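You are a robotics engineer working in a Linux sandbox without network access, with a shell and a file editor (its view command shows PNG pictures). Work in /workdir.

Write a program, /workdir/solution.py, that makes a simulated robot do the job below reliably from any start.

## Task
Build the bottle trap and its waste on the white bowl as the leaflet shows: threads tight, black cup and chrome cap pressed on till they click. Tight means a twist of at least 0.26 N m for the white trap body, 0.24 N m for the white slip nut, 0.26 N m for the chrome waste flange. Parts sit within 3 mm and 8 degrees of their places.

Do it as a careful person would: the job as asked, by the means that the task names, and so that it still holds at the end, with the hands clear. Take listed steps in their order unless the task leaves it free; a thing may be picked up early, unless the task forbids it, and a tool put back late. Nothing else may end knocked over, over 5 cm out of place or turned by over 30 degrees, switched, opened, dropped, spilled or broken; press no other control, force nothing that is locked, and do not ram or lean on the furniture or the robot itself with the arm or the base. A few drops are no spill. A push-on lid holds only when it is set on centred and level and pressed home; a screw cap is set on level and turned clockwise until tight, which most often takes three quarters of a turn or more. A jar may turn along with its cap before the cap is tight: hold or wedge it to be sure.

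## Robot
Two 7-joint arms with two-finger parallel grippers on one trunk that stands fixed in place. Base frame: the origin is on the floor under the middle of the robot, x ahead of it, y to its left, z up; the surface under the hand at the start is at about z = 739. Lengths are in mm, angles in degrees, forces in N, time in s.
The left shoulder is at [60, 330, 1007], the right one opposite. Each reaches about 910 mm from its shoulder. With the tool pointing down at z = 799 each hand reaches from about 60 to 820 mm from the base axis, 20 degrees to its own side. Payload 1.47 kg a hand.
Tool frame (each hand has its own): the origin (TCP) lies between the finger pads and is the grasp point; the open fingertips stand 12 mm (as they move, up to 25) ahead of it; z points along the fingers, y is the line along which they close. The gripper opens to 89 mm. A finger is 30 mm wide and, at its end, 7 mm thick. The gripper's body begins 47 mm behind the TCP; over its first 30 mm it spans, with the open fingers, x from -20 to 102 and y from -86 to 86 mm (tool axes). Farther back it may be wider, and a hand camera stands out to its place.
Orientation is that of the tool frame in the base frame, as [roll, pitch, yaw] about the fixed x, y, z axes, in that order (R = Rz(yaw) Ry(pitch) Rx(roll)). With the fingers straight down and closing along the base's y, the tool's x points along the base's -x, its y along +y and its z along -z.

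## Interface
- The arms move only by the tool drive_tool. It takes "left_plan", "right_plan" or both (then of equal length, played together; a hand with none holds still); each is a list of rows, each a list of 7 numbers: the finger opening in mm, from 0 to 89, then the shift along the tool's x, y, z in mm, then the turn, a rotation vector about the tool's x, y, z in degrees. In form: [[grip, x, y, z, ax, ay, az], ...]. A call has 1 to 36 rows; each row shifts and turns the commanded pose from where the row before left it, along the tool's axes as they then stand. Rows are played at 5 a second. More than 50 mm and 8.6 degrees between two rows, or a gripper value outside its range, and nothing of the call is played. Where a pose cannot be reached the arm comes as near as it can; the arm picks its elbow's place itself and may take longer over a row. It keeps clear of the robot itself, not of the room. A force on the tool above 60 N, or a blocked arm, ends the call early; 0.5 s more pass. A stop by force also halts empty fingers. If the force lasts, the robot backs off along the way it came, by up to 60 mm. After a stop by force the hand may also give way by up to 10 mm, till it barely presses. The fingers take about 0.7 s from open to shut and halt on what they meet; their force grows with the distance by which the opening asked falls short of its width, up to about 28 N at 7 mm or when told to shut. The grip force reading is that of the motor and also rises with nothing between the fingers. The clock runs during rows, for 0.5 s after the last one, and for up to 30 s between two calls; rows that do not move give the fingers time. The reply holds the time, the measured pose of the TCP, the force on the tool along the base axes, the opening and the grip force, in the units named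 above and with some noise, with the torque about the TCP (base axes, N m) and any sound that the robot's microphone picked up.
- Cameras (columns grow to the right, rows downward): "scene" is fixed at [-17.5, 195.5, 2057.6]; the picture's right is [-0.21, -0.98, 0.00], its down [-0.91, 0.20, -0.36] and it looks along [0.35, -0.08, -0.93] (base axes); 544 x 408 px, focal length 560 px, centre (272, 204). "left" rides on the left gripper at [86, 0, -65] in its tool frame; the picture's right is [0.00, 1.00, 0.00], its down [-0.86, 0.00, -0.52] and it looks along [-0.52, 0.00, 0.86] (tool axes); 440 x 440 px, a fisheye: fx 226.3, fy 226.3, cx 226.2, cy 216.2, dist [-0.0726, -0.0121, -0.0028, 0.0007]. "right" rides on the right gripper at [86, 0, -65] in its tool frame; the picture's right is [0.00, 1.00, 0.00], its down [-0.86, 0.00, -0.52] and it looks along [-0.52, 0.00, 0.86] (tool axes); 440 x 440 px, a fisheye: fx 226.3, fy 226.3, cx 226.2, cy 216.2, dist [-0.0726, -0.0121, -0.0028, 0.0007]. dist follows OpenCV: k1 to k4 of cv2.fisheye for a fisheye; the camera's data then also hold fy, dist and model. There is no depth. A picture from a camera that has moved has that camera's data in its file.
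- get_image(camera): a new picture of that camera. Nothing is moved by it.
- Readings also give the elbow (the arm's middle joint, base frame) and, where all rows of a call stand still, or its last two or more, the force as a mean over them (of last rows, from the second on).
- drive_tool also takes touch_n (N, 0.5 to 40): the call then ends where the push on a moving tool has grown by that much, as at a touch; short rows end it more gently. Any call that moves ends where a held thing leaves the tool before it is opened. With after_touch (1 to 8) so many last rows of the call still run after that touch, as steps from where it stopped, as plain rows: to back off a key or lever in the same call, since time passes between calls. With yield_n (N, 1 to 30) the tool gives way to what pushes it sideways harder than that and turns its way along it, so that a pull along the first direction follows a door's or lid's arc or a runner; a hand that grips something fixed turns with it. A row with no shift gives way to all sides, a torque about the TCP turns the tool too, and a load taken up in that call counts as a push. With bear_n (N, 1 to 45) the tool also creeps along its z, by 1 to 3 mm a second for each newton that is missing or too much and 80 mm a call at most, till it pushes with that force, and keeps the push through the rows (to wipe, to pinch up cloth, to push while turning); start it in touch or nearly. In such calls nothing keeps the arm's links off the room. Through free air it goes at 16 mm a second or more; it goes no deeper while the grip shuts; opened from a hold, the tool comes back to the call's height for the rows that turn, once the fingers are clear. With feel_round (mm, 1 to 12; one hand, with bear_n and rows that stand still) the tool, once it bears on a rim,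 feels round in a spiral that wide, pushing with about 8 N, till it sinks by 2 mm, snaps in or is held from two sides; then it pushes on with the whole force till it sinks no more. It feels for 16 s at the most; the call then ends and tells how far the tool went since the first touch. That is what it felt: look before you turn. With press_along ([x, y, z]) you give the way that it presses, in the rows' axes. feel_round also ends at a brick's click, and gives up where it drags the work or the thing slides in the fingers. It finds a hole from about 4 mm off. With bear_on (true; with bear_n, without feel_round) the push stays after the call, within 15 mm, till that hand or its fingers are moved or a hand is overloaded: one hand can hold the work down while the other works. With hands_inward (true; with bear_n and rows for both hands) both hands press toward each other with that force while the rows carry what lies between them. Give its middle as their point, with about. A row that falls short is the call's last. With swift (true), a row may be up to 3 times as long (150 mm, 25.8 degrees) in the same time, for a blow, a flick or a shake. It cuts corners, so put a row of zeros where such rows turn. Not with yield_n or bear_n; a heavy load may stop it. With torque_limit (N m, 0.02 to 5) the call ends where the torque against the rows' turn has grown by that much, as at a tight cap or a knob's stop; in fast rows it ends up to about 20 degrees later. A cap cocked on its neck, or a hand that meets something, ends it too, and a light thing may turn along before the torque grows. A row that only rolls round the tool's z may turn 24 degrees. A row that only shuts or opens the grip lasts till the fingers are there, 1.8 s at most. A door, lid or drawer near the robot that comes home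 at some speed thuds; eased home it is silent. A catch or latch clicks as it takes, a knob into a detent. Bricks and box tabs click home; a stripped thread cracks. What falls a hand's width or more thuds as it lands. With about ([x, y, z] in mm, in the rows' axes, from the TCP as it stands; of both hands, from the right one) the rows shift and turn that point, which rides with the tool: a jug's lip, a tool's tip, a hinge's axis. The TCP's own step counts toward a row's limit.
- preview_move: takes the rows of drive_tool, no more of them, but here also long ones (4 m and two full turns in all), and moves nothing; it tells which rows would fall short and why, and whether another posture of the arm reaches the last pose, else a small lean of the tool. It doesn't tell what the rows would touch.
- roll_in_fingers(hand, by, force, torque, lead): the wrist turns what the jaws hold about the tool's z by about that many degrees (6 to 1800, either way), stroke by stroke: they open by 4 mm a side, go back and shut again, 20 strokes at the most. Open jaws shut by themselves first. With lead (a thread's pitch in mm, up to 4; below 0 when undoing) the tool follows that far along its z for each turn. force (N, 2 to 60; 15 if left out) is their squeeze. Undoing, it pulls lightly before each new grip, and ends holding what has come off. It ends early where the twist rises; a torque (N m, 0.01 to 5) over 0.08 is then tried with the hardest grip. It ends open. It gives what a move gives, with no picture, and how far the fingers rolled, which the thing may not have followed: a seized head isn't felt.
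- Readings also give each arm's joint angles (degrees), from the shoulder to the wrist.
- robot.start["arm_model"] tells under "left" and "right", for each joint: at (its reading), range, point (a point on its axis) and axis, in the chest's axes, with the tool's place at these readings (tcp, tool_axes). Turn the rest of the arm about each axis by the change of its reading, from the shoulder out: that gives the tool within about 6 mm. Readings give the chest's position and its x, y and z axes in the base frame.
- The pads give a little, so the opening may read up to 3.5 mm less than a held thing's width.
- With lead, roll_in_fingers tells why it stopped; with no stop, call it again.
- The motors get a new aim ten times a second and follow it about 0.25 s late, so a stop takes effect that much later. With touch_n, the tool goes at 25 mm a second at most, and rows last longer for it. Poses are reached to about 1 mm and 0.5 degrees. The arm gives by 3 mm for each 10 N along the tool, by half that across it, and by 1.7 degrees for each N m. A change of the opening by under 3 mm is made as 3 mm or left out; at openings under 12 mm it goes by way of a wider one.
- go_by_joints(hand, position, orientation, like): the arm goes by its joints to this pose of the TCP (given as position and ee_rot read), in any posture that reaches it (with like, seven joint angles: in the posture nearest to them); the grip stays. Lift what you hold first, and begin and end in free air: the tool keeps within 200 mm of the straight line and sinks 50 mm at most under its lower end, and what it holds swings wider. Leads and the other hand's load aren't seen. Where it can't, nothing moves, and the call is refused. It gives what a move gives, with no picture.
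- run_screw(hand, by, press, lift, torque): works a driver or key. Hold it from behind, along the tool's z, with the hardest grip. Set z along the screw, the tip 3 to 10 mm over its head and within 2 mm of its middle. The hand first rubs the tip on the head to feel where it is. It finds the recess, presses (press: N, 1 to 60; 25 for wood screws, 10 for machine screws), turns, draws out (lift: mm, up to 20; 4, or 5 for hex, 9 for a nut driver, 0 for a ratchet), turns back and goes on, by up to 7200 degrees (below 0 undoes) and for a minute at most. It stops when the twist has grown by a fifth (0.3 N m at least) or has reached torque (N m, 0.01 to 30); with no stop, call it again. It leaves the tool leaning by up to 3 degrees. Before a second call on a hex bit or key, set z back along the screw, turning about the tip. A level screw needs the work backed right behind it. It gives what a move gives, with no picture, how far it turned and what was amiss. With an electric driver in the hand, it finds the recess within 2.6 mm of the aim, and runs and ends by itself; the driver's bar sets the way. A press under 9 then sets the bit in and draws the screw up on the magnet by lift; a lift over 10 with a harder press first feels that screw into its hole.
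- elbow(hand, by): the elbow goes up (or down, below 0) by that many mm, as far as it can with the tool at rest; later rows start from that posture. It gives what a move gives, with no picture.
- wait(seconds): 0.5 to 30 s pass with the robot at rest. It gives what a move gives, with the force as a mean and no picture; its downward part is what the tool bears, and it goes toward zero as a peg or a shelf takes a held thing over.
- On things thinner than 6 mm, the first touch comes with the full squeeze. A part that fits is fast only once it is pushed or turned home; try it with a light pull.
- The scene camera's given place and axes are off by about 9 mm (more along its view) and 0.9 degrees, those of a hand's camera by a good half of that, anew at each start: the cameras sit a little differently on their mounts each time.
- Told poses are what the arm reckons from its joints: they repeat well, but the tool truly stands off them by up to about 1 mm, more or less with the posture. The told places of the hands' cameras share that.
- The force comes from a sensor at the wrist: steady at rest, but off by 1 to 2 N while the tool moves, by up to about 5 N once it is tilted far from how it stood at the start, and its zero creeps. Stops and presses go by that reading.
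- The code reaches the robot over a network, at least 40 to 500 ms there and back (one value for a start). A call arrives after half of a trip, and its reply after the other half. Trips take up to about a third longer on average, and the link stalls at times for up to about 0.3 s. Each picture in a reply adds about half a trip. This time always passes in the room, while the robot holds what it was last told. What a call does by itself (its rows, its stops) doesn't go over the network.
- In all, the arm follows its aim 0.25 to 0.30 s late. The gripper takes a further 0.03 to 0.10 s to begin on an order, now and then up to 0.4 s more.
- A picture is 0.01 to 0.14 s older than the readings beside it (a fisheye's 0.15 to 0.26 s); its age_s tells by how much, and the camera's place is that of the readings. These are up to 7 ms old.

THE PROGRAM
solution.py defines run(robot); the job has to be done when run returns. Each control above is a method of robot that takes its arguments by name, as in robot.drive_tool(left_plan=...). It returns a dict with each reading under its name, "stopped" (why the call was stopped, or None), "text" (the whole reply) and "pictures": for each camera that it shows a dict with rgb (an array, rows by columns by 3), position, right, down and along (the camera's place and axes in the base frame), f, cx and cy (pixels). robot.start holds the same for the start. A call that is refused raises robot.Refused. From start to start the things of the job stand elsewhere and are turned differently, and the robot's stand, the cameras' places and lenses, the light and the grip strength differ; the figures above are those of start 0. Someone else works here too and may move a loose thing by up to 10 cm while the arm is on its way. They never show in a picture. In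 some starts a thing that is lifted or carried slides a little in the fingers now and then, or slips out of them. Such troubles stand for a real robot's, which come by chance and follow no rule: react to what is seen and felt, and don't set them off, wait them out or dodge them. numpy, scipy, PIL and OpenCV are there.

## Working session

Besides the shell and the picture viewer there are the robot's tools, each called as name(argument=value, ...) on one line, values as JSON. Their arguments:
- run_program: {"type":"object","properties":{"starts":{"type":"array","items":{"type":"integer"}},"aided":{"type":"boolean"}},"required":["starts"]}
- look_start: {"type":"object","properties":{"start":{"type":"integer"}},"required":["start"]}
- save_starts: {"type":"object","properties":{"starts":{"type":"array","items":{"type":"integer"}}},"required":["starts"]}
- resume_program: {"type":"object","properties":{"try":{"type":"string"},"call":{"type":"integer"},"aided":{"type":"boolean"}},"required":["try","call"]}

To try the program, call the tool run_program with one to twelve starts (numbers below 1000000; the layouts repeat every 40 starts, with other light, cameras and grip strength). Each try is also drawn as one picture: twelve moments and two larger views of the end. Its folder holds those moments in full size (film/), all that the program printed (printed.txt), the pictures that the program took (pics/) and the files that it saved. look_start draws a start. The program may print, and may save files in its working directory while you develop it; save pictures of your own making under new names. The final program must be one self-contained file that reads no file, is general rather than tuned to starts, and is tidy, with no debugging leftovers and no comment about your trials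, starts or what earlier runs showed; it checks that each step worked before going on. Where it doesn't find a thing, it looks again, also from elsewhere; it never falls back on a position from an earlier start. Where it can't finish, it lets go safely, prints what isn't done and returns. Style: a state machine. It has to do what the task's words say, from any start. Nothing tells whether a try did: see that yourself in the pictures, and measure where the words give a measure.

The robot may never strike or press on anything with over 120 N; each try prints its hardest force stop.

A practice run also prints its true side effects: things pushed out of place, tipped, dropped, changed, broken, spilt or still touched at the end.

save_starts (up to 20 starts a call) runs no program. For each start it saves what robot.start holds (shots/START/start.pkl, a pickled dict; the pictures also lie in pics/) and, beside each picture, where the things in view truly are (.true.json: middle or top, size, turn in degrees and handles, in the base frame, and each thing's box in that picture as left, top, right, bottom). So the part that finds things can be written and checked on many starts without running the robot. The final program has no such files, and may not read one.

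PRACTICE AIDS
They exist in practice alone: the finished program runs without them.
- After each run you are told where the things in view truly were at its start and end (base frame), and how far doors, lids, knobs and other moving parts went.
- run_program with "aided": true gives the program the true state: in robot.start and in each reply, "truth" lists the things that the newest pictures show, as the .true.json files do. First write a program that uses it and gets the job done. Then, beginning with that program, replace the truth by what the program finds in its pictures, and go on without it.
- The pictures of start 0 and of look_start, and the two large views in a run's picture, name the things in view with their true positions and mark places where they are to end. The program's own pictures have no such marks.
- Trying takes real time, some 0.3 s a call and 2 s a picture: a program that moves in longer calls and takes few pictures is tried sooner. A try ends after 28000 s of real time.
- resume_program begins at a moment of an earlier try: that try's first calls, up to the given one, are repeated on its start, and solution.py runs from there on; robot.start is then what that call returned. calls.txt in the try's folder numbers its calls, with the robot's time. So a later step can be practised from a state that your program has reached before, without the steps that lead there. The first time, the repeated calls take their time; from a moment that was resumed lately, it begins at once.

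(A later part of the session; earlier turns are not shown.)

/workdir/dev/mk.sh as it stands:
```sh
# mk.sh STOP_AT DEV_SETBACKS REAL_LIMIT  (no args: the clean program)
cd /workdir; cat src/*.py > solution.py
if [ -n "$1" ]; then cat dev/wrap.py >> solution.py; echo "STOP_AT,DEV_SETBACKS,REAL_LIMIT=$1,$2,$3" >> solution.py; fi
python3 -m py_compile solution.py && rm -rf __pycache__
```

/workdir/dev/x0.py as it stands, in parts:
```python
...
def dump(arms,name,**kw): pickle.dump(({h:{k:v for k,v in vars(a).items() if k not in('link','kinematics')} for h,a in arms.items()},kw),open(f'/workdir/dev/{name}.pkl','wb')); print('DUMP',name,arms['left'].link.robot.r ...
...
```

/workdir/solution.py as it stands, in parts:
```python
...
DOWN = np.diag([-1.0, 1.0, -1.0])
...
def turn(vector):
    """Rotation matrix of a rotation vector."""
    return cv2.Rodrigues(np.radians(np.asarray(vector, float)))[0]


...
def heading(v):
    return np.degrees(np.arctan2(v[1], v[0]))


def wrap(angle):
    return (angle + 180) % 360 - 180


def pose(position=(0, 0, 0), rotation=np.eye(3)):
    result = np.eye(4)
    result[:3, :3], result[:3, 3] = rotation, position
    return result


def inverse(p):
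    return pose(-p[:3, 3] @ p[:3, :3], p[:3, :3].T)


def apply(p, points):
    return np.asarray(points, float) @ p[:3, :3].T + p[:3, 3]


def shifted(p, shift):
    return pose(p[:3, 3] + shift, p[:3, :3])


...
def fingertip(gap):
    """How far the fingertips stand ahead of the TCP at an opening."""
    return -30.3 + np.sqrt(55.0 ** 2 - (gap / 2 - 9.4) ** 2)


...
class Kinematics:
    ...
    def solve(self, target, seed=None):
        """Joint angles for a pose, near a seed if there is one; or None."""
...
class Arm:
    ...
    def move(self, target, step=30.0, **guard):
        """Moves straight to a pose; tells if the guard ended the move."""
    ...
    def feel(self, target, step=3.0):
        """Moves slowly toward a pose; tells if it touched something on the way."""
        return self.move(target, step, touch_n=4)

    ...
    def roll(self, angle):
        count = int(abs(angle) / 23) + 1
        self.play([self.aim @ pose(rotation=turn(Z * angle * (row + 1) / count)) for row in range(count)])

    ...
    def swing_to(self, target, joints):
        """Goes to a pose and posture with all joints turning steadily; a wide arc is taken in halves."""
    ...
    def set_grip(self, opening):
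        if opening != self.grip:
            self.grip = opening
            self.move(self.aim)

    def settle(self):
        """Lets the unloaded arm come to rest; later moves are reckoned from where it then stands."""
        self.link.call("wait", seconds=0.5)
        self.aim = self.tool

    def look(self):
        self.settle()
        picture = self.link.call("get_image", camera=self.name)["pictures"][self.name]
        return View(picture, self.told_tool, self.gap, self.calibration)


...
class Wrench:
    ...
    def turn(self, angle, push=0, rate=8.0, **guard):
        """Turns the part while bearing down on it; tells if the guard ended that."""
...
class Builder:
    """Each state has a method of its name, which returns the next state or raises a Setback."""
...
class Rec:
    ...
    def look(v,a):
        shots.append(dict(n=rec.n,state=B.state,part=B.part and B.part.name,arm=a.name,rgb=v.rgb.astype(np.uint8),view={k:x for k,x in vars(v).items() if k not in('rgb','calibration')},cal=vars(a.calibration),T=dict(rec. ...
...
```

run_program(starts=[0,1,3,6,9,13,21,22,24,28,31,36], aided=true)

```text
start 0: the program ran to its end; ended at 539 s after 300 calls; force stops 1, the hardest at 67 N; side effects: tr bowl tipped; picture: runs/024_start0/film.png
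truly, at the start (base frame, mm): green bowl seal middle [332.0, 131.0, 749.0], turned 86.0 degrees; grey inlet pipe middle [509.0, 232.0, 795.0], turned 62.0 degrees; blue cone washer middle [361.0, 342.0, 752.0], turned 65.0 degrees; yellow basin gasket middle [536.0, -248.0, 744.0], turned -176.0 degrees; teal hair catcher middle [516.0, -26.0, 770.0], turned 24.0 degrees; white trap body middle [442.0, 362.0, 772.0], turned 174.0 degrees; white slip nut middle [581.0, -93.0, 758.0], turned 29.0 degrees; black waste cup middle [457.0, 126.0, 771.0], turned -26.0 degrees; chrome waste flange middle [413.0, -41.0, 764.0], turned 24.0 degrees; chrome waste cap middle [416.0, -202.0, 757.0], turned 111.0 degrees; white trap bowl middle [539.0, 106.0, 776.0], turned -86.0 degrees; trap parts board middle [494.0, 103.0, 751.0], turned -86.0 degrees
truly, at the end (base frame, mm): grey inlet pipe middle [509.0, 232.0, 795.0], turned 62.0 degrees; blue cone washer middle [361.0, 342.0, 752.0], turned 65.0 degrees; yellow basin gasket middle [536.0, -248.0, 744.0], turned -176.0 degrees; teal hair catcher middle [516.0, -26.0, 770.0], turned 24.0 degrees; white trap body middle [407.0, 184.0, 772.0], turned -28.0 degrees; white slip nut middle [581.0, -93.0, 758.0], turned 29.0 degrees; black waste cup middle [457.0, 126.0, 771.0], turned -26.0 degrees; chrome waste flange middle [413.0, -41.0, 764.0], turned 24.0 degrees; chrome waste cap middle [416.0, -202.0, 757.0], turned 111.0 degrees; trap parts board middle [495.0, 103.0, 751.0], turned -86.0 degrees; white trap bowl middle [368.0, 139.0, 779.0], turned -5.0 degrees; trap leaflet middle [788.0, 65.0, 871.0], turned -81.0 degrees
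setbacks built 1 t=539 real=1136 screw(body)@242: the right arm didn't get there: stopped in row 11 (right hand): the force on the tool passed its limit at 67 N (the readings are from | screw(body)@271: the right hand has met something on its way | inspect(body)@281: the outlet isn't to be seen | inspect(body)@287: the outlet isn't to be seen | inspect(body)@293: the outlet isn't to be seen | inspect(body)@299: the outlet isn't to be seen

start 1: the program ran to its end; ended at 1510 s after 814 calls; force stops 2, the hardest at 65 N; side effects: none; picture: runs/024_start1/film.png
truly, at the start (base frame, mm): green bowl seal middle [415.0, 185.0, 751.0], turned 149.0 degrees; grey inlet pipe middle [513.0, 217.0, 794.0], turned -176.0 degrees; blue cone washer middle [379.0, 317.0, 751.0], turned 69.0 degrees; yellow basin gasket middle [626.0, -175.0, 752.0], turned 158.0 degrees; teal hair catcher middle [486.0, -105.0, 768.0], turned 87.0 degrees; white trap body middle [489.0, 410.0, 769.0], turned 95.0 degrees; white slip nut middle [439.0, 82.0, 756.0], turned 150.0 degrees; black waste cup middle [485.0, -221.0, 769.0], turned -11.0 degrees; chrome waste flange middle [387.0, -44.0, 762.0], turned -13.0 degrees; chrome waste cap middle [387.0, -199.0, 756.0], turned 79.0 degrees; white trap bowl middle [536.0, 88.0, 774.0], turned -89.0 degrees; trap parts board middle [491.0, 88.0, 750.0], turned -89.0 degrees; trap leaflet middle [816.0, 55.0, 870.0], turned -82.0 degrees
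truly, at the end (base frame, mm): grey inlet pipe middle [536.0, 87.0, 892.0], turned 166.0 degrees; yellow basin gasket middle [536.0, 87.0, 969.0], turned -143.0 degrees; white trap body middle [536.0, 74.0, 832.0], turned -90.0 degrees; white slip nut middle [536.0, 88.0, 874.0], turned 177.0 degrees; black waste cup middle [536.0, 87.0, 944.0], turned 0.0 degrees; chrome waste flange middle [536.0, 87.0, 964.0], turned -14.0 degrees; chrome waste cap middle [536.0, 86.0, 994.0], turned 82.0 degrees
END built 10 t=1510 real=4149 screw(body)@237: the right arm didn't get there: stopped in row 11 (right hand): the force on the tool passed its limit at 65 N (the readings are from | screw(body)@266: the right arm didn't get there: stopped in row 11 (right hand): the force on the tool passed its limit at 65 N (the readings are from | set_on(cap)@722: the chrome waste cap has slipped out

start 3: the program ran to its end; ended at 993 s after 515 calls; force stops 0; side effects: tr washer is still touched; picture: runs/024_start3/film.png
truly, at the start (base frame, mm): green bowl seal middle [464.0, 68.0, 754.0], turned -171.0 degrees; grey inlet pipe middle [691.0, 184.0, 799.0], turned -83.0 degrees; blue cone washer middle [691.0, 265.0, 756.0], turned 22.0 degrees; yellow basin gasket middle [513.0, -148.0, 757.0], turned 73.0 degrees; teal hair catcher middle [627.0, -225.0, 774.0], turned -175.0 degrees; white trap body middle [694.0, 417.0, 770.0], turned 144.0 degrees; white slip nut middle [505.0, 173.0, 762.0], turned -76.0 degrees; black waste cup middle [742.0, -4.0, 775.0], turned -12.0 degrees; chrome waste flange middle [540.0, -56.0, 768.0], turned 0.0 degrees; chrome waste cap middle [650.0, -118.0, 761.0], turned -87.0 degrees; trap parts board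 middle [626.0, 60.0, 755.0], turned -83.0 degrees; white trap bowl middle [670.0, 65.0, 780.0], turned -83.0 degrees
truly, at the end (base frame, mm): grey inlet pipe middle [670.0, 65.0, 897.0], turned -82.0 degrees; blue cone washer middle [671.0, 65.0, 881.0], turned -38.0 degrees; yellow basin gasket middle [513.0, -148.0, 757.0], turned 73.0 degrees; teal hair catcher middle [627.0, -225.0, 774.0], turned -175.0 degrees; white trap body middle [665.0, 53.0, 838.0], turned -114.0 degrees; white slip nut middle [505.0, 173.0, 762.0], turned -76.0 degrees; black waste cup middle [742.0, -3.0, 775.0], turned -12.0 degrees; chrome waste flange middle [540.0, -56.0, 768.0], turned 0.0 degrees; chrome waste cap middle [650.0, -118.0, 761.0], turned -87.0 degrees; white trap bowl middle [671.0, 65.0, 780.0], turned 81.0 degrees; trap parts board middle [626.0, 60.0, 755.0], turned -83.0 degrees; trap leaflet middle [911.0, 71.0, 875.0], turned -84.0 degrees
setbacks built 3 t=993 real=2274 screw(body)@236: the right hand has met something on its way | screw(body)@251: the fingers have missed the white trap body | inspect(body)@258: the outlet isn't to be seen | inspect(body)@264: the outlet isn't to be seen | screw(body)@359: the thread of the white trap body has jammed | press(washer)@514: the fingers didn't meet the blue cone washer

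start 6: the program ran to its end; ended at 653 s after 398 calls; force stops 0; side effects: none; picture: runs/024_start6/film.png
truly, at the start (base frame, mm): green bowl seal middle [442.0, 75.0, 753.0], turned -4.0 degrees; grey inlet pipe middle [670.0, -94.0, 798.0], turned 85.0 degrees; blue cone washer middle [569.0, 260.0, 755.0], turned 144.0 degrees; yellow basin gasket middle [476.0, -18.0, 756.0], turned 66.0 degrees; teal hair catcher middle [466.0, -173.0, 773.0], turned -11.0 degrees; white trap body middle [770.0, 290.0, 773.0], turned 9.0 degrees; white slip nut middle [447.0, 152.0, 758.0], turned -115.0 degrees; black waste cup middle [504.0, -352.0, 765.0], turned -117.0 degrees; chrome waste flange middle [467.0, -250.0, 767.0], turned 31.0 degrees; chrome waste cap middle [584.0, -168.0, 760.0], turned 132.0 degrees; trap parts board middle [595.0, 32.0, 754.0], turned -96.0 degrees; white trap bowl middle [640.0, 28.0, 779.0], turned -96.0 degrees
truly, at the end (base frame, mm): grey inlet pipe middle [639.0, 28.0, 896.0], turned 100.0 degrees; blue cone washer middle [640.0, 28.0, 941.0], turned 79.0 degrees; yellow basin gasket middle [476.0, -18.0, 756.0], turned 66.0 degrees; teal hair catcher middle [466.0, -173.0, 773.0], turned -11.0 degrees; white trap body middle [635.0, 14.0, 837.0], turned -107.0 degrees; white slip nut middle [447.0, 152.0, 758.0], turned -115.0 degrees; black waste cup middle [504.0, -352.0, 765.0], turned -117.0 degrees; chrome waste flange middle [467.0, -250.0, 767.0], turned 31.0 degrees; chrome waste cap middle [584.0, -167.0, 760.0], turned 132.0 degrees; white trap bowl middle [639.0, 28.0, 779.0], turned 166.0 degrees; trap parts board middle [595.0, 32.0, 754.0], turned -96.0 degrees; trap leaflet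 middle [898.0, -72.0, 875.0], turned -90.0 degrees
setbacks built 3 t=653 real=1333 locate(body)@166: the white trap body has moved | locate(body)@172: the white trap body has moved | press(washer)@353: the blue cone washer stands 54.9 mm off its place | press(washer)@368: the blue cone washer stands 55.9 mm off its place | press(washer)@383: the blue cone washer stands 54.8 mm off its place | press(washer)@398: the blue cone washer stands 54.8 mm off its place

start 9: the program ran to its end; ended at 583 s after 350 calls; force stops 0; side effects: none; picture: runs/024_start9/film.png
truly, at the start (base frame, mm): green bowl seal middle [362.0, -143.0, 760.0], turned 158.0 degrees; grey inlet pipe middle [476.0, -20.0, 803.0], turned -167.0 degrees; blue cone washer middle [371.0, 92.0, 760.0], turned 149.0 degrees; yellow basin gasket middle [501.0, -179.0, 761.0], turned 119.0 degrees; teal hair catcher middle [294.0, -240.0, 778.0], turned -115.0 degrees; white trap body middle [509.0, 170.0, 780.0], turned 86.0 degrees; white slip nut middle [274.0, -3.0, 766.0], turned -171.0 degrees; black waste cup middle [506.0, -391.0, 779.0], turned -70.0 degrees; chrome waste flange middle [311.0, -379.0, 772.0], turned -83.0 degrees; chrome waste cap middle [405.0, -272.0, 765.0], turned 20.0 degrees; white trap bowl middle [451.0, -87.0, 784.0], turned -91.0 degrees; trap parts board middle [406.0, -87.0, 759.0], turned -91.0 degrees; trap leaflet middle [729.0, -83.0, 879.0], turned -89.0 degrees
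truly, at the end (base frame, mm): grey inlet pipe middle [429.0, -348.0, 803.0], turned 118.0 degrees; blue cone washer middle [371.0, 92.0, 760.0], turned 149.0 degrees; yellow basin gasket middle [501.0, -179.0, 761.0], turned 119.0 degrees; teal hair catcher middle [294.0, -240.0, 778.0], turned -115.0 degrees; white trap body middle [455.0, -75.0, 849.0], turned 73.0 degrees; white slip nut middle [274.0, -3.0, 766.0], turned -171.0 degrees; black waste cup middle [506.0, -391.0, 779.0], turned -70.0 degrees; chrome waste flange middle [311.0, -379.0, 772.0], turned -83.0 degrees; chrome waste cap middle [405.0, -272.0, 765.0], turned 20.0 degrees; white trap bowl middle [451.0, -88.0, 784.0], turned 64.0 degrees; trap parts board middle [406.0, -87.0, 759.0], turned -91.0 degrees; trap leaflet middle [729.0, -83.0, 879.0], turned -89.0 degrees
setbacks built 1 t=583 real=1234 press(seal)@153: the green bowl seal stands -2.9 mm off its place | press(seal)@170: the green bowl seal stands -3.0 mm off its place | screw(body)@261: the thread of the white trap body has jammed | screw(body)@293: the thread of the white trap body has jammed | screw(body)@318: the thread of the white trap body has jammed | screw(body)@350: the thread of the white trap body has jammed

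start 13: the program ran to its end; ended at 393 s after 226 calls; force stops 0; side effects: none; picture: runs/024_start13/film.png
truly, at the start (base frame, mm): green bowl seal middle [306.0, -30.0, 756.0], turned 108.0 degrees; grey inlet pipe middle [365.0, 77.0, 802.0], turned -71.0 degrees; blue cone washer middle [534.0, 114.0, 759.0], turned -103.0 degrees; yellow basin gasket middle [325.0, -286.0, 759.0], turned 164.0 degrees; teal hair catcher middle [478.0, -230.0, 776.0], turned 127.0 degrees; white trap body middle [578.0, 269.0, 778.0], turned -119.0 degrees; white slip nut middle [394.0, -45.0, 764.0], turned 77.0 degrees; black waste cup middle [582.0, -159.0, 777.0], turned -43.0 degrees; chrome waste flange middle [387.0, -151.0, 770.0], turned -88.0 degrees; chrome waste cap middle [468.0, -322.0, 763.0], turned -137.0 degrees; white trap bowl middle [512.0, -36.0, 782.0], turned -88.0 degrees; trap parts board middle [467.0, -38.0, 758.0], turned -88.0 degrees
truly, at the end (base frame, mm): green bowl seal middle [512.0, -36.0, 809.0], turned -42.0 degrees; grey inlet pipe middle [365.0, 77.0, 802.0], turned -71.0 degrees; blue cone washer middle [534.0, 114.0, 759.0], turned -103.0 degrees; teal hair catcher middle [478.0, -230.0, 776.0], turned 127.0 degrees; white trap body middle [546.0, -137.0, 801.0], turned -42.0 degrees; white slip nut middle [394.0, -45.0, 764.0], turned 77.0 degrees; black waste cup middle [587.0, -162.0, 777.0], turned -43.0 degrees; chrome waste flange middle [387.0, -151.0, 770.0], turned -88.0 degrees; chrome waste cap middle [468.0, -322.0, 763.0], turned -137.0 degrees; white trap bowl middle [513.0, -36.0, 782.0], turned -87.0 degrees; trap parts board middle [467.0, -38.0, 758.0], turned -88.0 degrees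; trap leaflet middle [787.0, -43.0, 878.0], turned -79.0 degrees
setbacks built 1 t=393 real=590 screw(body)@195: the fingers have missed the white trap body | inspect(body)@202: the outlet isn't to be seen | inspect(body)@208: the outlet isn't to be seen | inspect(body)@214: the outlet isn't to be seen | inspect(body)@220: the outlet isn't to be seen | inspect(body)@226: the outlet isn't to be seen

start 21: the program ran to its end; ended at 547 s after 337 calls; force stops 0; side effects: none; picture: runs/024_start21/film.png
truly, at the start (base frame, mm): green bowl seal middle [288.0, 5.0, 761.0], turned -76.0 degrees; grey inlet pipe middle [457.0, -110.0, 804.0], turned 145.0 degrees; blue cone washer middle [286.0, 278.0, 761.0], turned 102.0 degrees; yellow basin gasket middle [505.0, -194.0, 762.0], turned -152.0 degrees; teal hair catcher middle [289.0, -184.0, 778.0], turned 150.0 degrees; white trap body middle [516.0, 262.0, 781.0], turned 115.0 degrees; white slip nut middle [523.0, 113.0, 766.0], turned 134.0 degrees; black waste cup middle [472.0, 3.0, 779.0], turned 83.0 degrees; chrome waste flange middle [355.0, -107.0, 772.0], turned 77.0 degrees; chrome waste cap middle [389.0, -192.0, 766.0], turned -91.0 degrees; white trap bowl middle [446.0, 72.0, 784.0], turned -91.0 degrees; trap parts board middle [401.0, 73.0, 760.0], turned -91.0 degrees; trap leaflet middle [705.0, -9.0, 880.0], turned -88.0 degrees
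truly, at the end (base frame, mm): green bowl seal middle [446.0, 72.0, 811.0], turned -49.0 degrees; grey inlet pipe middle [489.0, -55.0, 772.0], turned 150.0 degrees; blue cone washer middle [287.0, 278.0, 761.0], turned 102.0 degrees; yellow basin gasket middle [505.0, -194.0, 762.0], turned -152.0 degrees; teal hair catcher middle [289.0, -184.0, 778.0], turned 150.0 degrees; white trap body middle [460.0, 74.0, 842.0], turned 8.0 degrees; white slip nut middle [523.0, 113.0, 766.0], turned 134.0 degrees; black waste cup middle [472.0, 3.0, 779.0], turned 83.0 degrees; chrome waste flange middle [355.0, -107.0, 772.0], turned 77.0 degrees; chrome waste cap middle [389.0, -192.0, 766.0], turned -91.0 degrees; trap parts board middle [402.0, 73.0, 760.0], turned -91.0 degrees; white trap bowl middle [446.0, 72.0, 784.0], turned -78.0 degrees; trap leaflet middle [718.0, -5.0, 880.0], turned -86.0 degrees
setbacks built 1 t=547 real=1091 calibrate(-)@18: the bowl isn't to be seen | calibrate(-)@35: the bowl isn't to be seen | calibrate(-)@69: the left camera's views of the bowl don't agree | calibrate(-)@88: the bowl isn't to be seen | screw(body)@335: there is no clear way for the right arm | inspect(body)@336: there is no clear way for the right arm

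start 22: the program ran to its end; ended at 1225 s after 766 calls; force stops 0; side effects: none; picture: runs/024_start22/film.png
truly, at the start (base frame, mm): green bowl seal middle [310.0, -40.0, 762.0], turned 36.0 degrees; grey inlet pipe middle [574.0, -27.0, 805.0], turned -163.0 degrees; blue cone washer middle [407.0, 235.0, 762.0], turned -15.0 degrees; yellow basin gasket middle [512.0, -402.0, 762.0], turned -178.0 degrees; teal hair catcher middle [448.0, -198.0, 780.0], turned -137.0 degrees; white trap body middle [523.0, 215.0, 782.0], turned -178.0 degrees; white slip nut middle [423.0, -105.0, 768.0], turned -156.0 degrees; black waste cup middle [538.0, -156.0, 781.0], turned -124.0 degrees; chrome waste flange middle [375.0, -199.0, 774.0], turned -85.0 degrees; chrome waste cap middle [441.0, -269.0, 767.0], turned -71.0 degrees; white trap bowl middle [494.0, -77.0, 786.0], turned -85.0 degrees; trap parts board middle [449.0, -82.0, 761.0], turned -85.0 degrees; trap leaflet middle [764.0, -93.0, 882.0], turned -83.0 degrees
truly, at the end (base frame, mm): grey inlet pipe middle [493.0, -78.0, 903.0], turned 39.0 degrees; blue cone washer middle [494.0, -78.0, 887.0], turned 132.0 degrees; yellow basin gasket middle [493.0, -78.0, 980.0], turned -76.0 degrees; teal hair catcher middle [494.0, -77.0, 985.0], turned -46.0 degrees; white trap body middle [495.0, -92.0, 844.0], turned -85.0 degrees; white slip nut middle [494.0, -78.0, 886.0], turned 23.0 degrees; black waste cup middle [493.0, -78.0, 956.0], turned -95.0 degrees; chrome waste flange middle [493.0, -78.0, 976.0], turned -85.0 degrees; chrome waste cap middle [494.0, -77.0, 1006.0], turned -86.0 degrees
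END built 10 t=1225 real=3146 grasp(body)@177: the white trap body has slipped out | screw(body)@304: the left hand has met something on its way

start 24: the program ran to its end; ended at 669 s after 363 calls; force stops 1, the hardest at 65 N; side effects: tr bowl tipped; picture: runs/024_start24/film.png
truly, at the start (base frame, mm): green bowl seal middle [537.0, 66.0, 763.0], turned -4.0 degrees; grey inlet pipe middle [585.0, -59.0, 806.0], turned -166.0 degrees; blue cone washer middle [621.0, 247.0, 763.0], turned 111.0 degrees; yellow basin gasket middle [754.0, -309.0, 764.0], turned -89.0 degrees; teal hair catcher middle [552.0, -150.0, 780.0], turned -16.0 degrees; white trap body middle [768.0, 262.0, 776.0], turned 28.0 degrees; white slip nut middle [458.0, -115.0, 765.0], turned -161.0 degrees; black waste cup middle [695.0, -206.0, 781.0], turned 96.0 degrees; chrome waste flange middle [594.0, -298.0, 774.0], turned -167.0 degrees; chrome waste cap middle [600.0, -220.0, 768.0], turned 93.0 degrees; trap parts board middle [613.0, -25.0, 762.0], turned -85.0 degrees; white trap bowl middle [658.0, -22.0, 786.0], turned -85.0 degrees
truly, at the end (base frame, mm): green bowl seal middle [659.0, -170.0, 787.0], turned 90.0 degrees; grey inlet pipe middle [511.0, 82.0, 806.0], turned -166.0 degrees; blue cone washer middle [621.0, 247.0, 763.0], turned 111.0 degrees; yellow basin gasket middle [754.0, -309.0, 764.0], turned -89.0 degrees; teal hair catcher middle [552.0, -150.0, 780.0], turned -16.0 degrees; white trap body middle [691.0, -157.0, 783.0], turned 90.0 degrees; white slip nut middle [457.0, -115.0, 765.0], turned -161.0 degrees; black waste cup middle [689.0, -221.0, 781.0], turned 110.0 degrees; chrome waste flange middle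 [594.0, -298.0, 774.0], turned -167.0 degrees; chrome waste cap middle [600.0, -220.0, 768.0], turned 93.0 degrees; trap parts board middle [613.0, -25.0, 762.0], turned -85.0 degrees; white trap bowl middle [633.0, -170.0, 790.0], turned 95.0 degrees; trap leaflet middle [913.0, -7.0, 882.0], turned -85.0 degrees
setbacks built 1 t=669 real=1270 grasp(body)@196: the white trap body has slipped out | screw(body)@336: the left arm didn't get there: stopped in row 12 (left hand): the force on the tool passed its limit at 65 N (the readings are from a | inspect(body)@345: the outlet isn't to be seen | inspect(body)@351: the outlet isn't to be seen | inspect(body)@357: the outlet isn't to be seen | inspect(body)@363: the outlet isn't to be seen

start 28: the program ran to its end; ended at 488 s after 286 calls; force stops 0; side effects: none; picture: runs/024_start28/film.png
truly, at the start (base frame, mm): green bowl seal middle [577.0, 76.0, 749.0], turned -95.0 degrees; grey inlet pipe middle [683.0, 59.0, 792.0], turned 47.0 degrees; blue cone washer middle [547.0, 265.0, 749.0], turned -56.0 degrees; yellow basin gasket middle [661.0, -335.0, 750.0], turned 42.0 degrees; teal hair catcher middle [603.0, -241.0, 767.0], turned -95.0 degrees; white trap body middle [698.0, 199.0, 769.0], turned -63.0 degrees; white slip nut middle [493.0, -194.0, 755.0], turned -104.0 degrees; black waste cup middle [761.0, 66.0, 768.0], turned -167.0 degrees; chrome waste flange middle [586.0, -146.0, 761.0], turned -116.0 degrees; chrome waste cap middle [550.0, -315.0, 754.0], turned 121.0 degrees; trap parts board middle [628.0, -29.0, 748.0], turned -96.0 degrees; white trap bowl middle [673.0, -34.0, 773.0], turned -96.0 degrees
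truly, at the end (base frame, mm): green bowl seal middle [662.0, -37.0, 804.0], turned 101.0 degrees; grey inlet pipe middle [682.0, 59.0, 792.0], turned 47.0 degrees; blue cone washer middle [547.0, 265.0, 749.0], turned -56.0 degrees; teal hair catcher middle [603.0, -241.0, 767.0], turned -95.0 degrees; white trap body middle [666.0, -35.0, 838.0], turned 23.0 degrees; white slip nut middle [493.0, -194.0, 755.0], turned -104.0 degrees; black waste cup middle [761.0, 66.0, 768.0], turned -167.0 degrees; chrome waste flange middle [586.0, -146.0, 761.0], turned -116.0 degrees; chrome waste cap middle [550.0, -315.0, 754.0], turned 121.0 degrees; white trap bowl middle [668.0, -35.0, 778.0], turned 133.0 degrees; trap parts board middle [628.0, -30.0, 748.0], turned -96.0 degrees; trap leaflet middle [913.0, -123.0, 869.0], turned -95.0 degrees
setbacks built 1 t=488 real=1006 screw(body)@242: the left hand has met something on its way | inspect(body)@252: the outlet isn't to be seen | screw(body)@262: the right hand has met something on its way | screw(body)@272: the right hand has met something on its way | inspect(body)@279: the outlet isn't to be seen | inspect(body)@285: the outlet isn't to be seen

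start 31: the program ran to its end; ended at 385 s after 231 calls; force stops 0; side effects: none; picture: runs/024_start31/film.png
truly, at the start (base frame, mm): green bowl seal middle [735.0, 43.0, 756.0], turned 44.0 degrees; grey inlet pipe middle [623.0, 21.0, 799.0], turned -116.0 degrees; blue cone washer middle [527.0, 187.0, 756.0], turned -176.0 degrees; yellow basin gasket middle [751.0, -105.0, 757.0], turned -65.0 degrees; teal hair catcher middle [557.0, -187.0, 773.0], turned 73.0 degrees; white trap body middle [686.0, 312.0, 771.0], turned 37.0 degrees; white slip nut middle [481.0, -142.0, 761.0], turned 63.0 degrees; black waste cup middle [572.0, -431.0, 765.0], turned 120.0 degrees; chrome waste flange middle [630.0, -175.0, 767.0], turned 162.0 degrees; chrome waste cap middle [543.0, -320.0, 760.0], turned -34.0 degrees; trap parts board middle [615.0, -42.0, 755.0], turned -84.0 degrees; white trap bowl middle [660.0, -37.0, 779.0], turned -84.0 degrees
truly, at the end (base frame, mm): green bowl seal middle [659.0, -37.0, 806.0], turned 150.0 degrees; grey inlet pipe middle [652.0, -285.0, 799.0], turned -146.0 degrees; blue cone washer middle [527.0, 187.0, 756.0], turned -176.0 degrees; yellow basin gasket middle [751.0, -105.0, 757.0], turned -65.0 degrees; teal hair catcher middle [557.0, -187.0, 773.0], turned 73.0 degrees; white trap body middle [686.0, 312.0, 771.0], turned 37.0 degrees; white slip nut middle [481.0, -142.0, 761.0], turned 63.0 degrees; black waste cup middle [572.0, -431.0, 765.0], turned 120.0 degrees; chrome waste flange middle [630.0, -175.0, 767.0], turned 162.0 degrees; chrome waste cap middle [543.0, -320.0, 760.0], turned -34.0 degrees
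setbacks built 1 t=385 real=621 locate(body)@189: the white trap body has moved | grasp(body)@199: the white trap body has moved | locate(body)@205: the white trap body has moved | locate(body)@211: the white trap body has moved | locate(body)@219: the white trap body has moved | grasp(body)@231: the white trap body has moved

start 36: the program ran to its end; ended at 1489 s after 751 calls; force stops 0; side effects: none; picture: runs/024_start36/film.png
truly, at the start (base frame, mm): green bowl seal middle [380.0, 42.0, 754.0], turned -124.0 degrees; grey inlet pipe middle [655.0, -38.0, 797.0], turned 39.0 degrees; blue cone washer middle [385.0, 238.0, 754.0], turned 23.0 degrees; yellow basin gasket middle [663.0, -157.0, 755.0], turned -56.0 degrees; teal hair catcher middle [543.0, -197.0, 771.0], turned 91.0 degrees; white trap body middle [518.0, 317.0, 771.0], turned -130.0 degrees; white slip nut middle [496.0, 1.0, 759.0], turned -67.0 degrees; black waste cup middle [572.0, -128.0, 772.0], turned 9.0 degrees; chrome waste flange middle [438.0, -123.0, 765.0], turned -49.0 degrees; chrome waste cap middle [572.0, -301.0, 758.0], turned 69.0 degrees; white trap bowl middle [578.0, -1.0, 777.0], turned -85.0 degrees; trap parts board middle [534.0, -5.0, 753.0], turned -85.0 degrees
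truly, at the end (base frame, mm): grey inlet pipe middle [577.0, -2.0, 894.0], turned -92.0 degrees; yellow basin gasket middle [578.0, -2.0, 971.0], turned -11.0 degrees; teal hair catcher middle [578.0, -2.0, 976.0], turned 136.0 degrees; white trap body middle [578.0, -15.0, 835.0], turned -87.0 degrees; white slip nut middle [578.0, -2.0, 877.0], turned -26.0 degrees; black waste cup middle [577.0, -2.0, 947.0], turned 83.0 degrees; chrome waste flange middle [577.0, -2.0, 967.0], turned -93.0 degrees; chrome waste cap middle [578.0, -2.0, 997.0], turned 129.0 degrees
END built 10 t=1489 real=3766 screw(body)@238: the left hand has met something on its way | screw(body)@272: the left hand has met something on its way
```

```bash
cd /workdir; grep -E '!|FAIL|UNREACH|LIMIT' /tmp/all.txt | cut -c1-250; for r in 0:242 1:237 24:336 3:236 22:304 28:242 36:238; do n=${r#*:}; s=${r%:*}; echo R$s; grep -B4 -A3 "^    \. $n " runs/024_start$s/log.txt | cut -c1-190; done; ls runs/024_start1 runs/024_start1/film
```

```text
21 FAIL cpu 15 t 374 calls 245 pics 40 body:l75 - W36/2.8/d-40 !screw(body): there is no clear way for the right arm !inspect(body): there is no clear way for the right arm
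R0
    . 238 434s r reach_in<screw_body 10 [561.8  45.3 850.7] F [-0.6 -2.2  1.9] Tz -0.02 g 43.2  j3=4 stopped in row 2 (right hand): TOUCH (hand on the ot
    . 239 435s r reach_in<screw_body 22 [561.3  46.1 851.1] F [-0.7 -1.   0.9] Tz -0.04 g 43.2  j3=4 stopped in row 3 (right hand): TOUCH (hand on the ot
    . 240 438s r screw_body<screw 13 [570.8  54.3 849.3] F [ 0.2 -1.5 -1.2] Tz -0.05 g 43.2  j3=6 stopped in row 11 (right hand): the force on the tool passed its limit at 67 N (the readings
    . 241 440s l bear<release 5 [543.9 108.2 840.7] F [-8.7  3.2 -4.8] Tz -0.04 g 53.2  j3=4
    . 242 441s l set_grip<release 1 [550.  108.7 846.5] F [-1.   3.4 -1.7] Tz 0.03 g 66.4  j3=4
SCREW: the right arm didn't get there: stopped in row 11 (right hand): the force on the tool passed its limit at 67 N (the readings are from after the stop) (hand on the other arm); the comm
== recover body 242 441s real 951
    . 243 444s l back_out<recover 8 [550.4 109.2 950.5] F [-0.5  0.1 -0.4] Tz 0.00 g 66.4  j3=4
R1
    . 233 462s r reach_in<screw_body 10 [553.6  27.2 848.9] F [-1.1 -1.7  1.8] Tz 0.00 g 42.8  j3=5 stopped in row 2 (right hand): TOUCH (hand on the ot
    . 234 464s r reach_in<screw_body 21 [553.8  27.5 849.4] F [-0.6 -1.3  1.1] Tz 0.01 g 42.8  j3=5 stopped in row 3 (right hand): TOUCH (hand on the ot
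    . 235 467s r screw_body<screw 13 [562.6  37.  848.8] F [0.3 0.2 0. ] Tz -0.01 g 42.8  j3=8 stopped in row 11 (right hand): the force on the tool passed its limit at 65 N (the readings ar
    . 236 468s l bear<release 5 [538.9  90.4 840. ] F [-6.7  3.2 -4.9] Tz -0.02 g 52.4  j3=4
    . 237 471s l set_grip<release 1 [538.8  91.3 839.4] F [ 0.5  0.2 -0.6] Tz -0.01 g 65.6  j3=4
SCREW: the right arm didn't get there: stopped in row 11 (right hand): the force on the tool passed its limit at 65 N (the readings are from after the stop) (hand on the other arm); the comm
== recover body 237 471s real 998
    . 238 473s l back_out<recover 8 [545.   91.  948.2] F [ 0.4 -0.3 -0.6] Tz -0.01 g 65.6  j3=4
R24
    . 332 613s l reach_in<screw_body 10 [655.1  38.7 861.1] F [-1.6  1.2  1.9] Tz 0.00 g 42.3  j3=4 stopped in row 1 (left hand): TOUCH (hand on the oth
    . 333 615s l reach_in<screw_body 21 [655.5  38.5 861.6] F [0.  0.4 1.7] Tz 0.00 g 42.3  j3=3 stopped in row 3 (left hand): TOUCH (hand on the oth
    . 334 618s l screw_body<screw 13 [667.8  29.2 859.6] F [-1.   2.4 -0.7] Tz 0.06 g 42.3  j3=6 stopped in row 12 (left hand): the force on the tool passed its limit at 65 N (the readings a
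    . 335 620s r bear<release 6 [668.3 -25.7 859.2] F [ 1.6 -1.7 -1.9] Tz -0.09 g 53.6  j3=-40
    . 336 621s r set_grip<release 1 [668.1 -25.  860.4] F [ 1.4 -2.5 -0.5] Tz -0.10 g 65.5  j3=-40
SCREW: the left arm didn't get there: stopped in row 12 (left hand): the force on the tool passed its limit at 65 N (the readings are from after the stop) (hand on the other arm); the comman
== recover body 336 621s real 1218
    . 337 623s r back_out<recover 8 [671.7 -28.5 962.6] F [ 0.5 -0.5 -1. ] Tz 0.00 g 65.5  j3=-38
R3
    . 232 442s r reach_in<screw_body 10 [656.8   9.1 854.3] F [-0.9 -0.4  0.2] Tz 0.04 g 42.3  j3=5 stopped in row 2 (right hand): TOUCH (hand on the ot
    . 233 444s r reach_in<screw_body 21 [656.6   8.  851.8] F [ 0.5 -0.1 -0.8] Tz 0.01 g 42.3  j3=4 stopped in row 4 (right hand): TOUCH (hand on the ot
    . 234 447s r screw_body<screw 12 [656.5  20.2 793.6] F [-1.1 -4.4 -0.1] Tz 0.02 g 42.0  j3=4
    . 235 449s l bear<release 6 [679.2  66.8 853.7] F [-1.3  1.9 -1. ] Tz -0.01 g 53.2  j3=7
    . 236 450s l set_grip<release 1 [680.1  67.1 855.4] F [-0.4  0.6  0.5] Tz -0.01 g 66.5  j3=7
SCREW: the right hand has met something on its way
== recover body 236 450s real 1014
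    . 237 453s l back_out<recover 8 [680.6  70.  958.5] F [-0.4  0.3  0.3] Tz 0.00 g 66.1  j3=7
R22
    . 300 495s l reach_in<screw_body 10 [470.3 -20.9 846. ] F [-2.4  0.1 -0.5] Tz 0.11 g 42.8  j3=5 stopped in row 2 (left hand): TOUCH (hand on the oth
    . 301 497s l reach_in<screw_body 17 [470.8 -21.8 842.5] F [-2.8  0.5  0.1] Tz 0.13 g 42.8  j3=5 stopped in row 3 (left hand): TOUCH (hand on the oth
    . 302 499s l screw_body<screw 9 [474.6 -34.9 800.4] F [-4.7  4.1 -0.6] Tz 0.16 g 42.8  j3=8
    . 303 501s r bear<release 5 [498.7 -77.3 855.6] F [-0.3  0.3 -1.9] Tz 0.04 g 53.3  j3=-18
    . 304 502s r set_grip<release 1 [499.7 -77.7 856.7] F [-0.4  0.2 -0.4] Tz 0.02 g 65.5  j3=-18
SCREW: the left hand has met something on its way
== recover body 304 502s real 1044
    . 305 503s l back_out<recover 4 [466.6 -18.1 841. ] F [-1.7 -0.6 -0.6] Tz 0.11 g 42.8  j3=2
R28
    . 238 407s l reach_in<screw_body 9 [610.7 -27.8 820.4] F [-2.2  1.8  0.4] Tz -0.08 g 42.8  j3=4 stopped in row 3 (left hand): TOUCH (hand on the oth
    . 239 409s l reach_in<screw_body 13 [611.8 -29.  817.5] F [-1.2  1.4 -0.3] Tz -0.10 g 42.8  j3=3 stopped in row 3 (left hand): TOUCH (hand on the oth
    . 240 412s l screw_body<screw 8 [625.  -28.2 784.3] F [-0.4  1.   0.2] Tz -0.07 g 42.8  j3=2
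    . 241 413s r bear<release 6 [678.  -32.2 851.8] F [ 0.2  0.3 -0.5] Tz 0.00 g 53.3  j3=-29
    . 242 414s r set_grip<release 1 [677.8 -32.3 852.5] F [0.  0.2 0.9] Tz 0.00 g 66.1  j3=-29
SCREW: the left hand has met something on its way
== recover body 242 414s real 917
    . 243 416s l back_out<recover 4 [602.2 -25.8 822.8] F [-0.8  1.   0. ] Tz -0.07 g 42.8  j3=5
R36
    . 234 479s l reach_in<screw_body 10 [580.2  59.  850. ] F [-1.2  0.7  0.9] Tz 0.02 g 43.6  j3=4 stopped in row 3 (left hand): TOUCH (hand on the oth
    . 235 480s l reach_in<screw_body 21 [580.3  58.1 848.2] F [-0.3  0.3  0.2] Tz 0.03 g 43.6  j3=4 stopped in row 3 (left hand): TOUCH (hand on the oth
    . 236 484s l screw_body<screw 12 [575.4  46.2 792. ] F [-0.2  4.6  0.5] Tz 0.08 g 43.2  j3=4
    . 237 486s r bear<release 5 [586.1  -3.5 848.8] F [-1.4 -1.3 -1.8] Tz 0.03 g 52.8  j3=-42
    . 238 487s r set_grip<release 1 [587.3  -3.3 850.2] F [0.3 0.3 0. ] Tz 0.01 g 66.0  j3=-42
SCREW: the left hand has met something on its way
== recover body 238 487s real 1035
    . 239 489s l back_out<recover 4 [573.5  63.4 832.1] F [-0.2 -0.8  0.2] Tz 0.02 g 43.2  j3=2
runs/024_start1:
calls.txt
film
film.png
log.txt
pics
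printed.txt
shots.pkl
solution.py

runs/024_start1/film:
00_0s.png
01_49s.png
02_85s.png
03_141s.png
04_236s.png
05_366s.png
06_507s.png
07_699s.png
08_871s.png
09_1073s.png
10_1259s.png
11_1510s.png
```

```bash
cd /workdir && for s in 0 1 3 22 24 28 36 6 9; do echo $s $(ls runs/024_start$s/film | sed 's/.png//') '|' $(grep "reach_in<screw_body" runs/024_start$s/log.txt | awk '{print $3}'); done; for s in 22 6; do echo R$s; grep -A32 "reach_in<screw_body" runs/024_start$s/log.txt | tail -34 | cut -c1-150; done
```

```text
0 00_0s 01_29s 02_54s 03_77s 04_103s 05_129s 06_173s 07_232s 08_289s 09_360s 10_448s 11_539s | 434s 435s 488s 490s
1 00_0s 01_49s 02_85s 03_141s 04_236s 05_366s 06_507s 07_699s 08_871s 09_1073s 10_1259s 11_1510s | 462s 464s 520s 521s
3 00_0s 01_38s 02_73s 03_114s 04_165s 05_243s 06_306s 07_426s 08_590s 09_734s 10_858s 11_993s | 442s 444s
22 00_0s 01_38s 02_82s 03_124s 04_192s 05_300s 06_420s 07_648s 08_764s 09_895s 10_1102s 11_1225s | 495s 497s
24 00_0s 01_25s 02_61s 03_86s 04_114s 05_163s 06_212s 07_293s 08_365s 09_449s 10_625s 11_669s | 613s 615s
28 00_0s 01_25s 02_52s 03_76s 04_100s 05_126s 06_151s 07_200s 08_251s 09_318s 10_396s 11_488s | 407s 409s
36 00_0s 01_50s 02_98s 03_156s 04_244s 05_371s 06_514s 07_674s 08_832s 09_1027s 10_1264s 11_1489s | 479s 480s 556s 558s
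6 00_0s 01_27s 02_53s 03_88s 04_113s 05_143s 06_189s 07_240s 08_306s 09_428s 10_530s 11_653s |
9 00_0s 01_27s 02_50s 03_83s 04_107s 05_139s 06_184s 07_229s 08_285s 09_378s 10_473s 11_583s |
R22
    . 300 495s l reach_in<screw_body 10 [470.3 -20.9 846. ] F [-2.4  0.1 -0.5] Tz 0.11 g 42.8  j3=5 stopped in row 2 (left hand): TOUCH (hand on the o
    . 301 497s l reach_in<screw_body 17 [470.8 -21.8 842.5] F [-2.8  0.5  0.1] Tz 0.13 g 42.8  j3=5 stopped in row 3 (left hand): TOUCH (hand on the o
    . 302 499s l screw_body<screw 9 [474.6 -34.9 800.4] F [-4.7  4.1 -0.6] Tz 0.16 g 42.8  j3=8
    . 303 501s r bear<release 5 [498.7 -77.3 855.6] F [-0.3  0.3 -1.9] Tz 0.04 g 53.3  j3=-18
    . 304 502s r set_grip<release 1 [499.7 -77.7 856.7] F [-0.4  0.2 -0.4] Tz 0.02 g 65.5  j3=-18
SCREW: the left hand has met something on its way
== recover body 304 502s real 1044
    . 305 503s l back_out<recover 4 [466.6 -18.1 841. ] F [-1.7 -0.6 -0.6] Tz 0.11 g 42.8  j3=2
    . 306 505s r back_out<recover 8 [500.8 -82.6 959.8] F [ 0.2  0.2 -1. ] Tz 0.02 g 65.5  j3=-19
== inspect body 306 505s real 1055
    . 307 506s l go<park 2 [466.8 -18.9 900.9] F [-1.6 -0.5 -0.7] Tz 0.08 g 42.8  j3=-2
    . 308 510s l go<park J [ 359.9  440.3 1087.2] F [-1.  -0.2  0. ] Tz 0.00 g 42.8 dq1 j3=-0
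    . 309 512s r go<look_at J [492.8 -78.6 941.4] F [ 0.3  0.2 -0.4] Tz 0.02 g 65.5 dq2 j3=-2
    . 312 516s r go<look_at J [492.6 -78.6 941.2] F [ 0.2  0.2 -0.7] Tz 0.02 g 65.5 dq6 j3=-6
   outlet 0.76 yaw 324 true [505.0, -86.0, 844.0] z43 yaw-38 t0 bowl yaw150 t0 body yaw-38
   fit find_on_stack body 0.76 moved [-0.8  0.6 -0.6] true [505.0, -86.0, 844.0] z43 yaw-38 t0 err [-0.1  0.7  0.2] t1.0 yaw-36 bowl yaw150 t0 body ya
   fit find_on_stack body 0.75 moved [-0.9  0.7 -6.4] true [505.0, -86.0, 844.0] z43 yaw-38 t0 err [-0.1  0.7  0.3] t1.1 yaw-36 bowl yaw150 t0 body ya
   fit find_on_stack body 0.75 moved [ -1.    0.7 -12.2] true [505.0, -86.0, 844.0] z43 yaw-38 t0 err [-0.1  0.7  0.5] t1.2 yaw-36 bowl yaw150 t0 body
   fit find_on_stack body 0.46 moved [ 0.7  1.1 -3.1] true [505.0, -86.0, 844.0] z43 yaw-38 t0 err [ 0.5 -1.1 15.4] t2.8 yaw-36 bowl yaw150 t0 body ya
== screw body 314 517s real 1067
    . 315 520s r set_grip<go 1 [492.7 -78.6 941.2] F [ 0.2  0.3 -0.6] Tz 0.03 g 53.6  j3=-6
    . 316 525s r go<approach J [492.4 -78.4 945.2] F [ 0.1  0.2 -0.5] Tz 0.02 g 53.6 dq2 j3=2
   wrench right 0 -293.84294108452013 -5.842941084520106
    . 317 528s r reach_in<descend 11 [492.6 -78.  890.9] F [ 0.1  0.2 -0.6] Tz 0.02 g 53.6  j3=3
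   twist 0.02 turned 1167
    . 318 529s r set_grip<bear 1 [492.5 -78.3 891. ] F [ 0.5  0.8 -0.4] Tz 0.03 g 41.6  j3=3
    . 319 531s r bear<turn 4 [492.4 -78.  890.8] F [-0.9  0.4 19.5] Tz 0.03 g 41.6  j3=3
    . 320 532s r turn<run_on 20 [492.3 -77.8 890.9] F [ 0.   0.3 -0.1] Tz 0.01 g 41.6  j3=3 stopped in row 2 (right hand): the torque grew by the amou
    . 321 532s r turn<screw_body 1 [492.8 -78.7 890.9] F [ 0.8  1.4 -0.4] Tz 0.05 g 41.6  j3=2
    . 322 533s r set_grip<release 1 [492.8 -78.8 889.8] F [ 0.2  0.1 -0.4] Tz 0.02 g 54.0  j3=2
    . 323 536s r roll<go_round 10 [492.8 -78.5 890.7] F [ 0.2  0.1 -0.4] Tz 0.03 g 54.0  j3=-13
    . 324 537s r set_grip<change_hold 1 [492.7 -78.4 890.6] F [ 0.1  0.  -0.4] Tz 0.03 g 66.1  j3=-13
    . 325 539s r reach_in<descend 10 [493.  -78.7 841.7] F [ 0.3 -0.1 -0.2] Tz 0.03 g 66.1  j3=-16
   twist 0.01 turned 1175
R6
```

View /workdir/runs/024_start36/film.png

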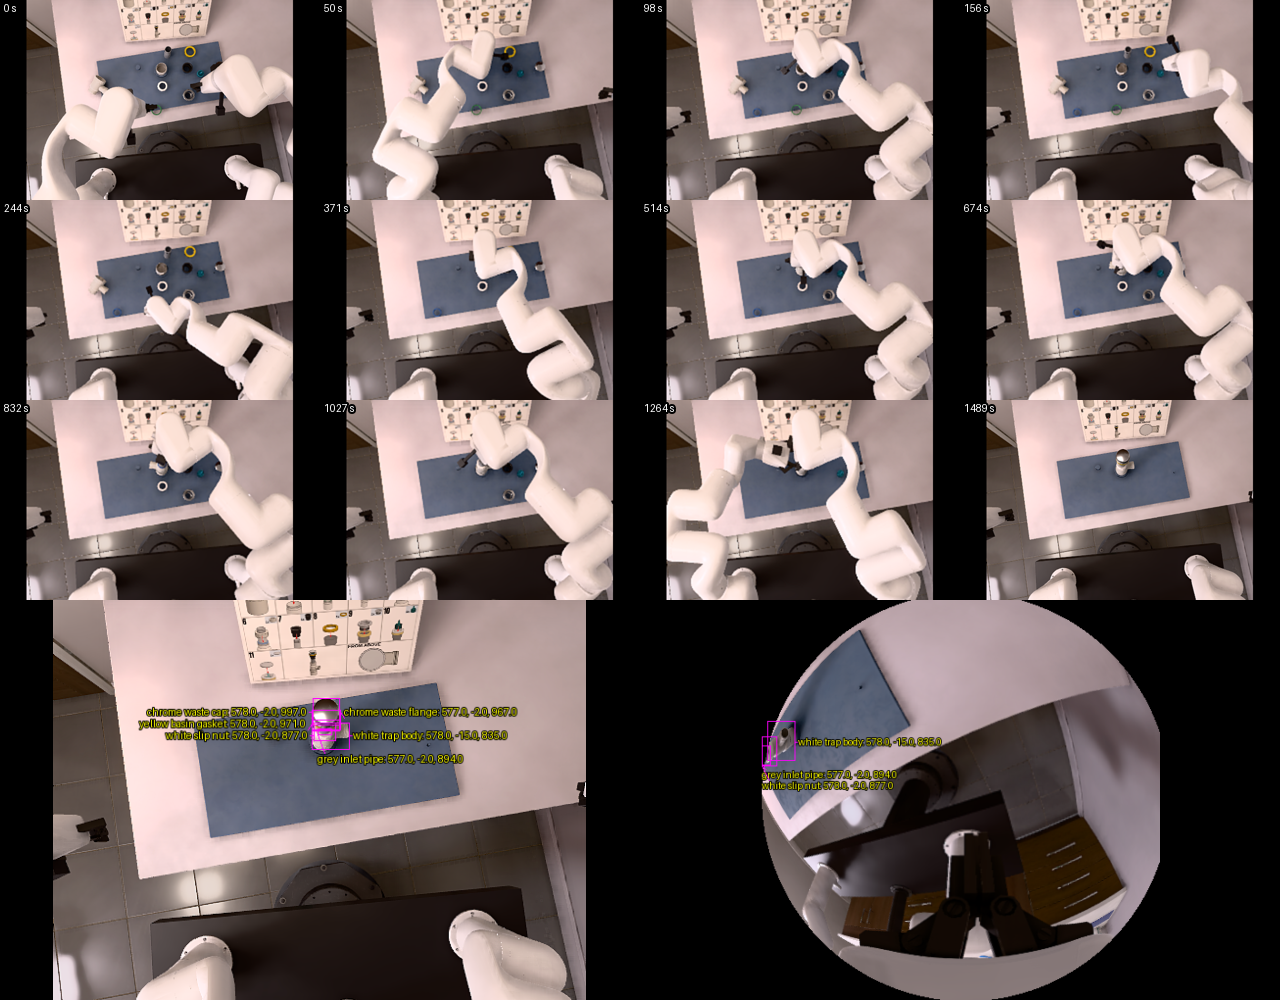

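```bash
cd /workdir && sh dev/mk.sh && cat >> solution.py <<'E'
def run(robot):
    import pickle
    np.set_printoptions(precision=1,suppress=True,linewidth=200)
    B=Builder(robot); L,R=B.pilot.arms
    for a in (L,R): a.swing_to(a.home,a.kinematics.solve(a.home))
    def to(a,P): a.swing_to(P,a.kinematics.solve(P))
    P=pose([480,110,880],turn(Z*-90)@DOWN); to(L,shifted(P,Z*150)); L.set_grip(52); L.move(P)
    Rr=turn(Z*80)@DOWN@turn(-Y*80); to(R,pose([445,-110,1040],Rr)); R.set_grip(0)
    shots=[]
    for yaw in (0,45,90,0):
        L.roll(wrap(heading(L.aim[:3,0])-heading(P[:3,0])+yaw)); L.settle(); v=R.look(); shots.append((vars(v)|dict(calibration=None),L.tool))
    pickle.dump(shots,open('hand.pkl','wb'))
    L.move(P); L.settle()
    for dx in (0,-45):
        for h in (55,75,95,115,135,155,175,200,230):
            tip=fingertip(0)*Rr[:,2]
            R.move(pose([480+dx,0,880+h]-tip,Rr)); hit=R.feel(pose([480+dx,100,880+h]-tip,Rr),5)
            print(dx,h,hit,apply(inverse(L.tool)@R.tool,[[-15,0,fingertip(0)],[15,0,fingertip(0)]]).ravel())
            R.move(pose([480+dx,0,880+h]-tip,Rr))
E
```

```text
(no output)
```

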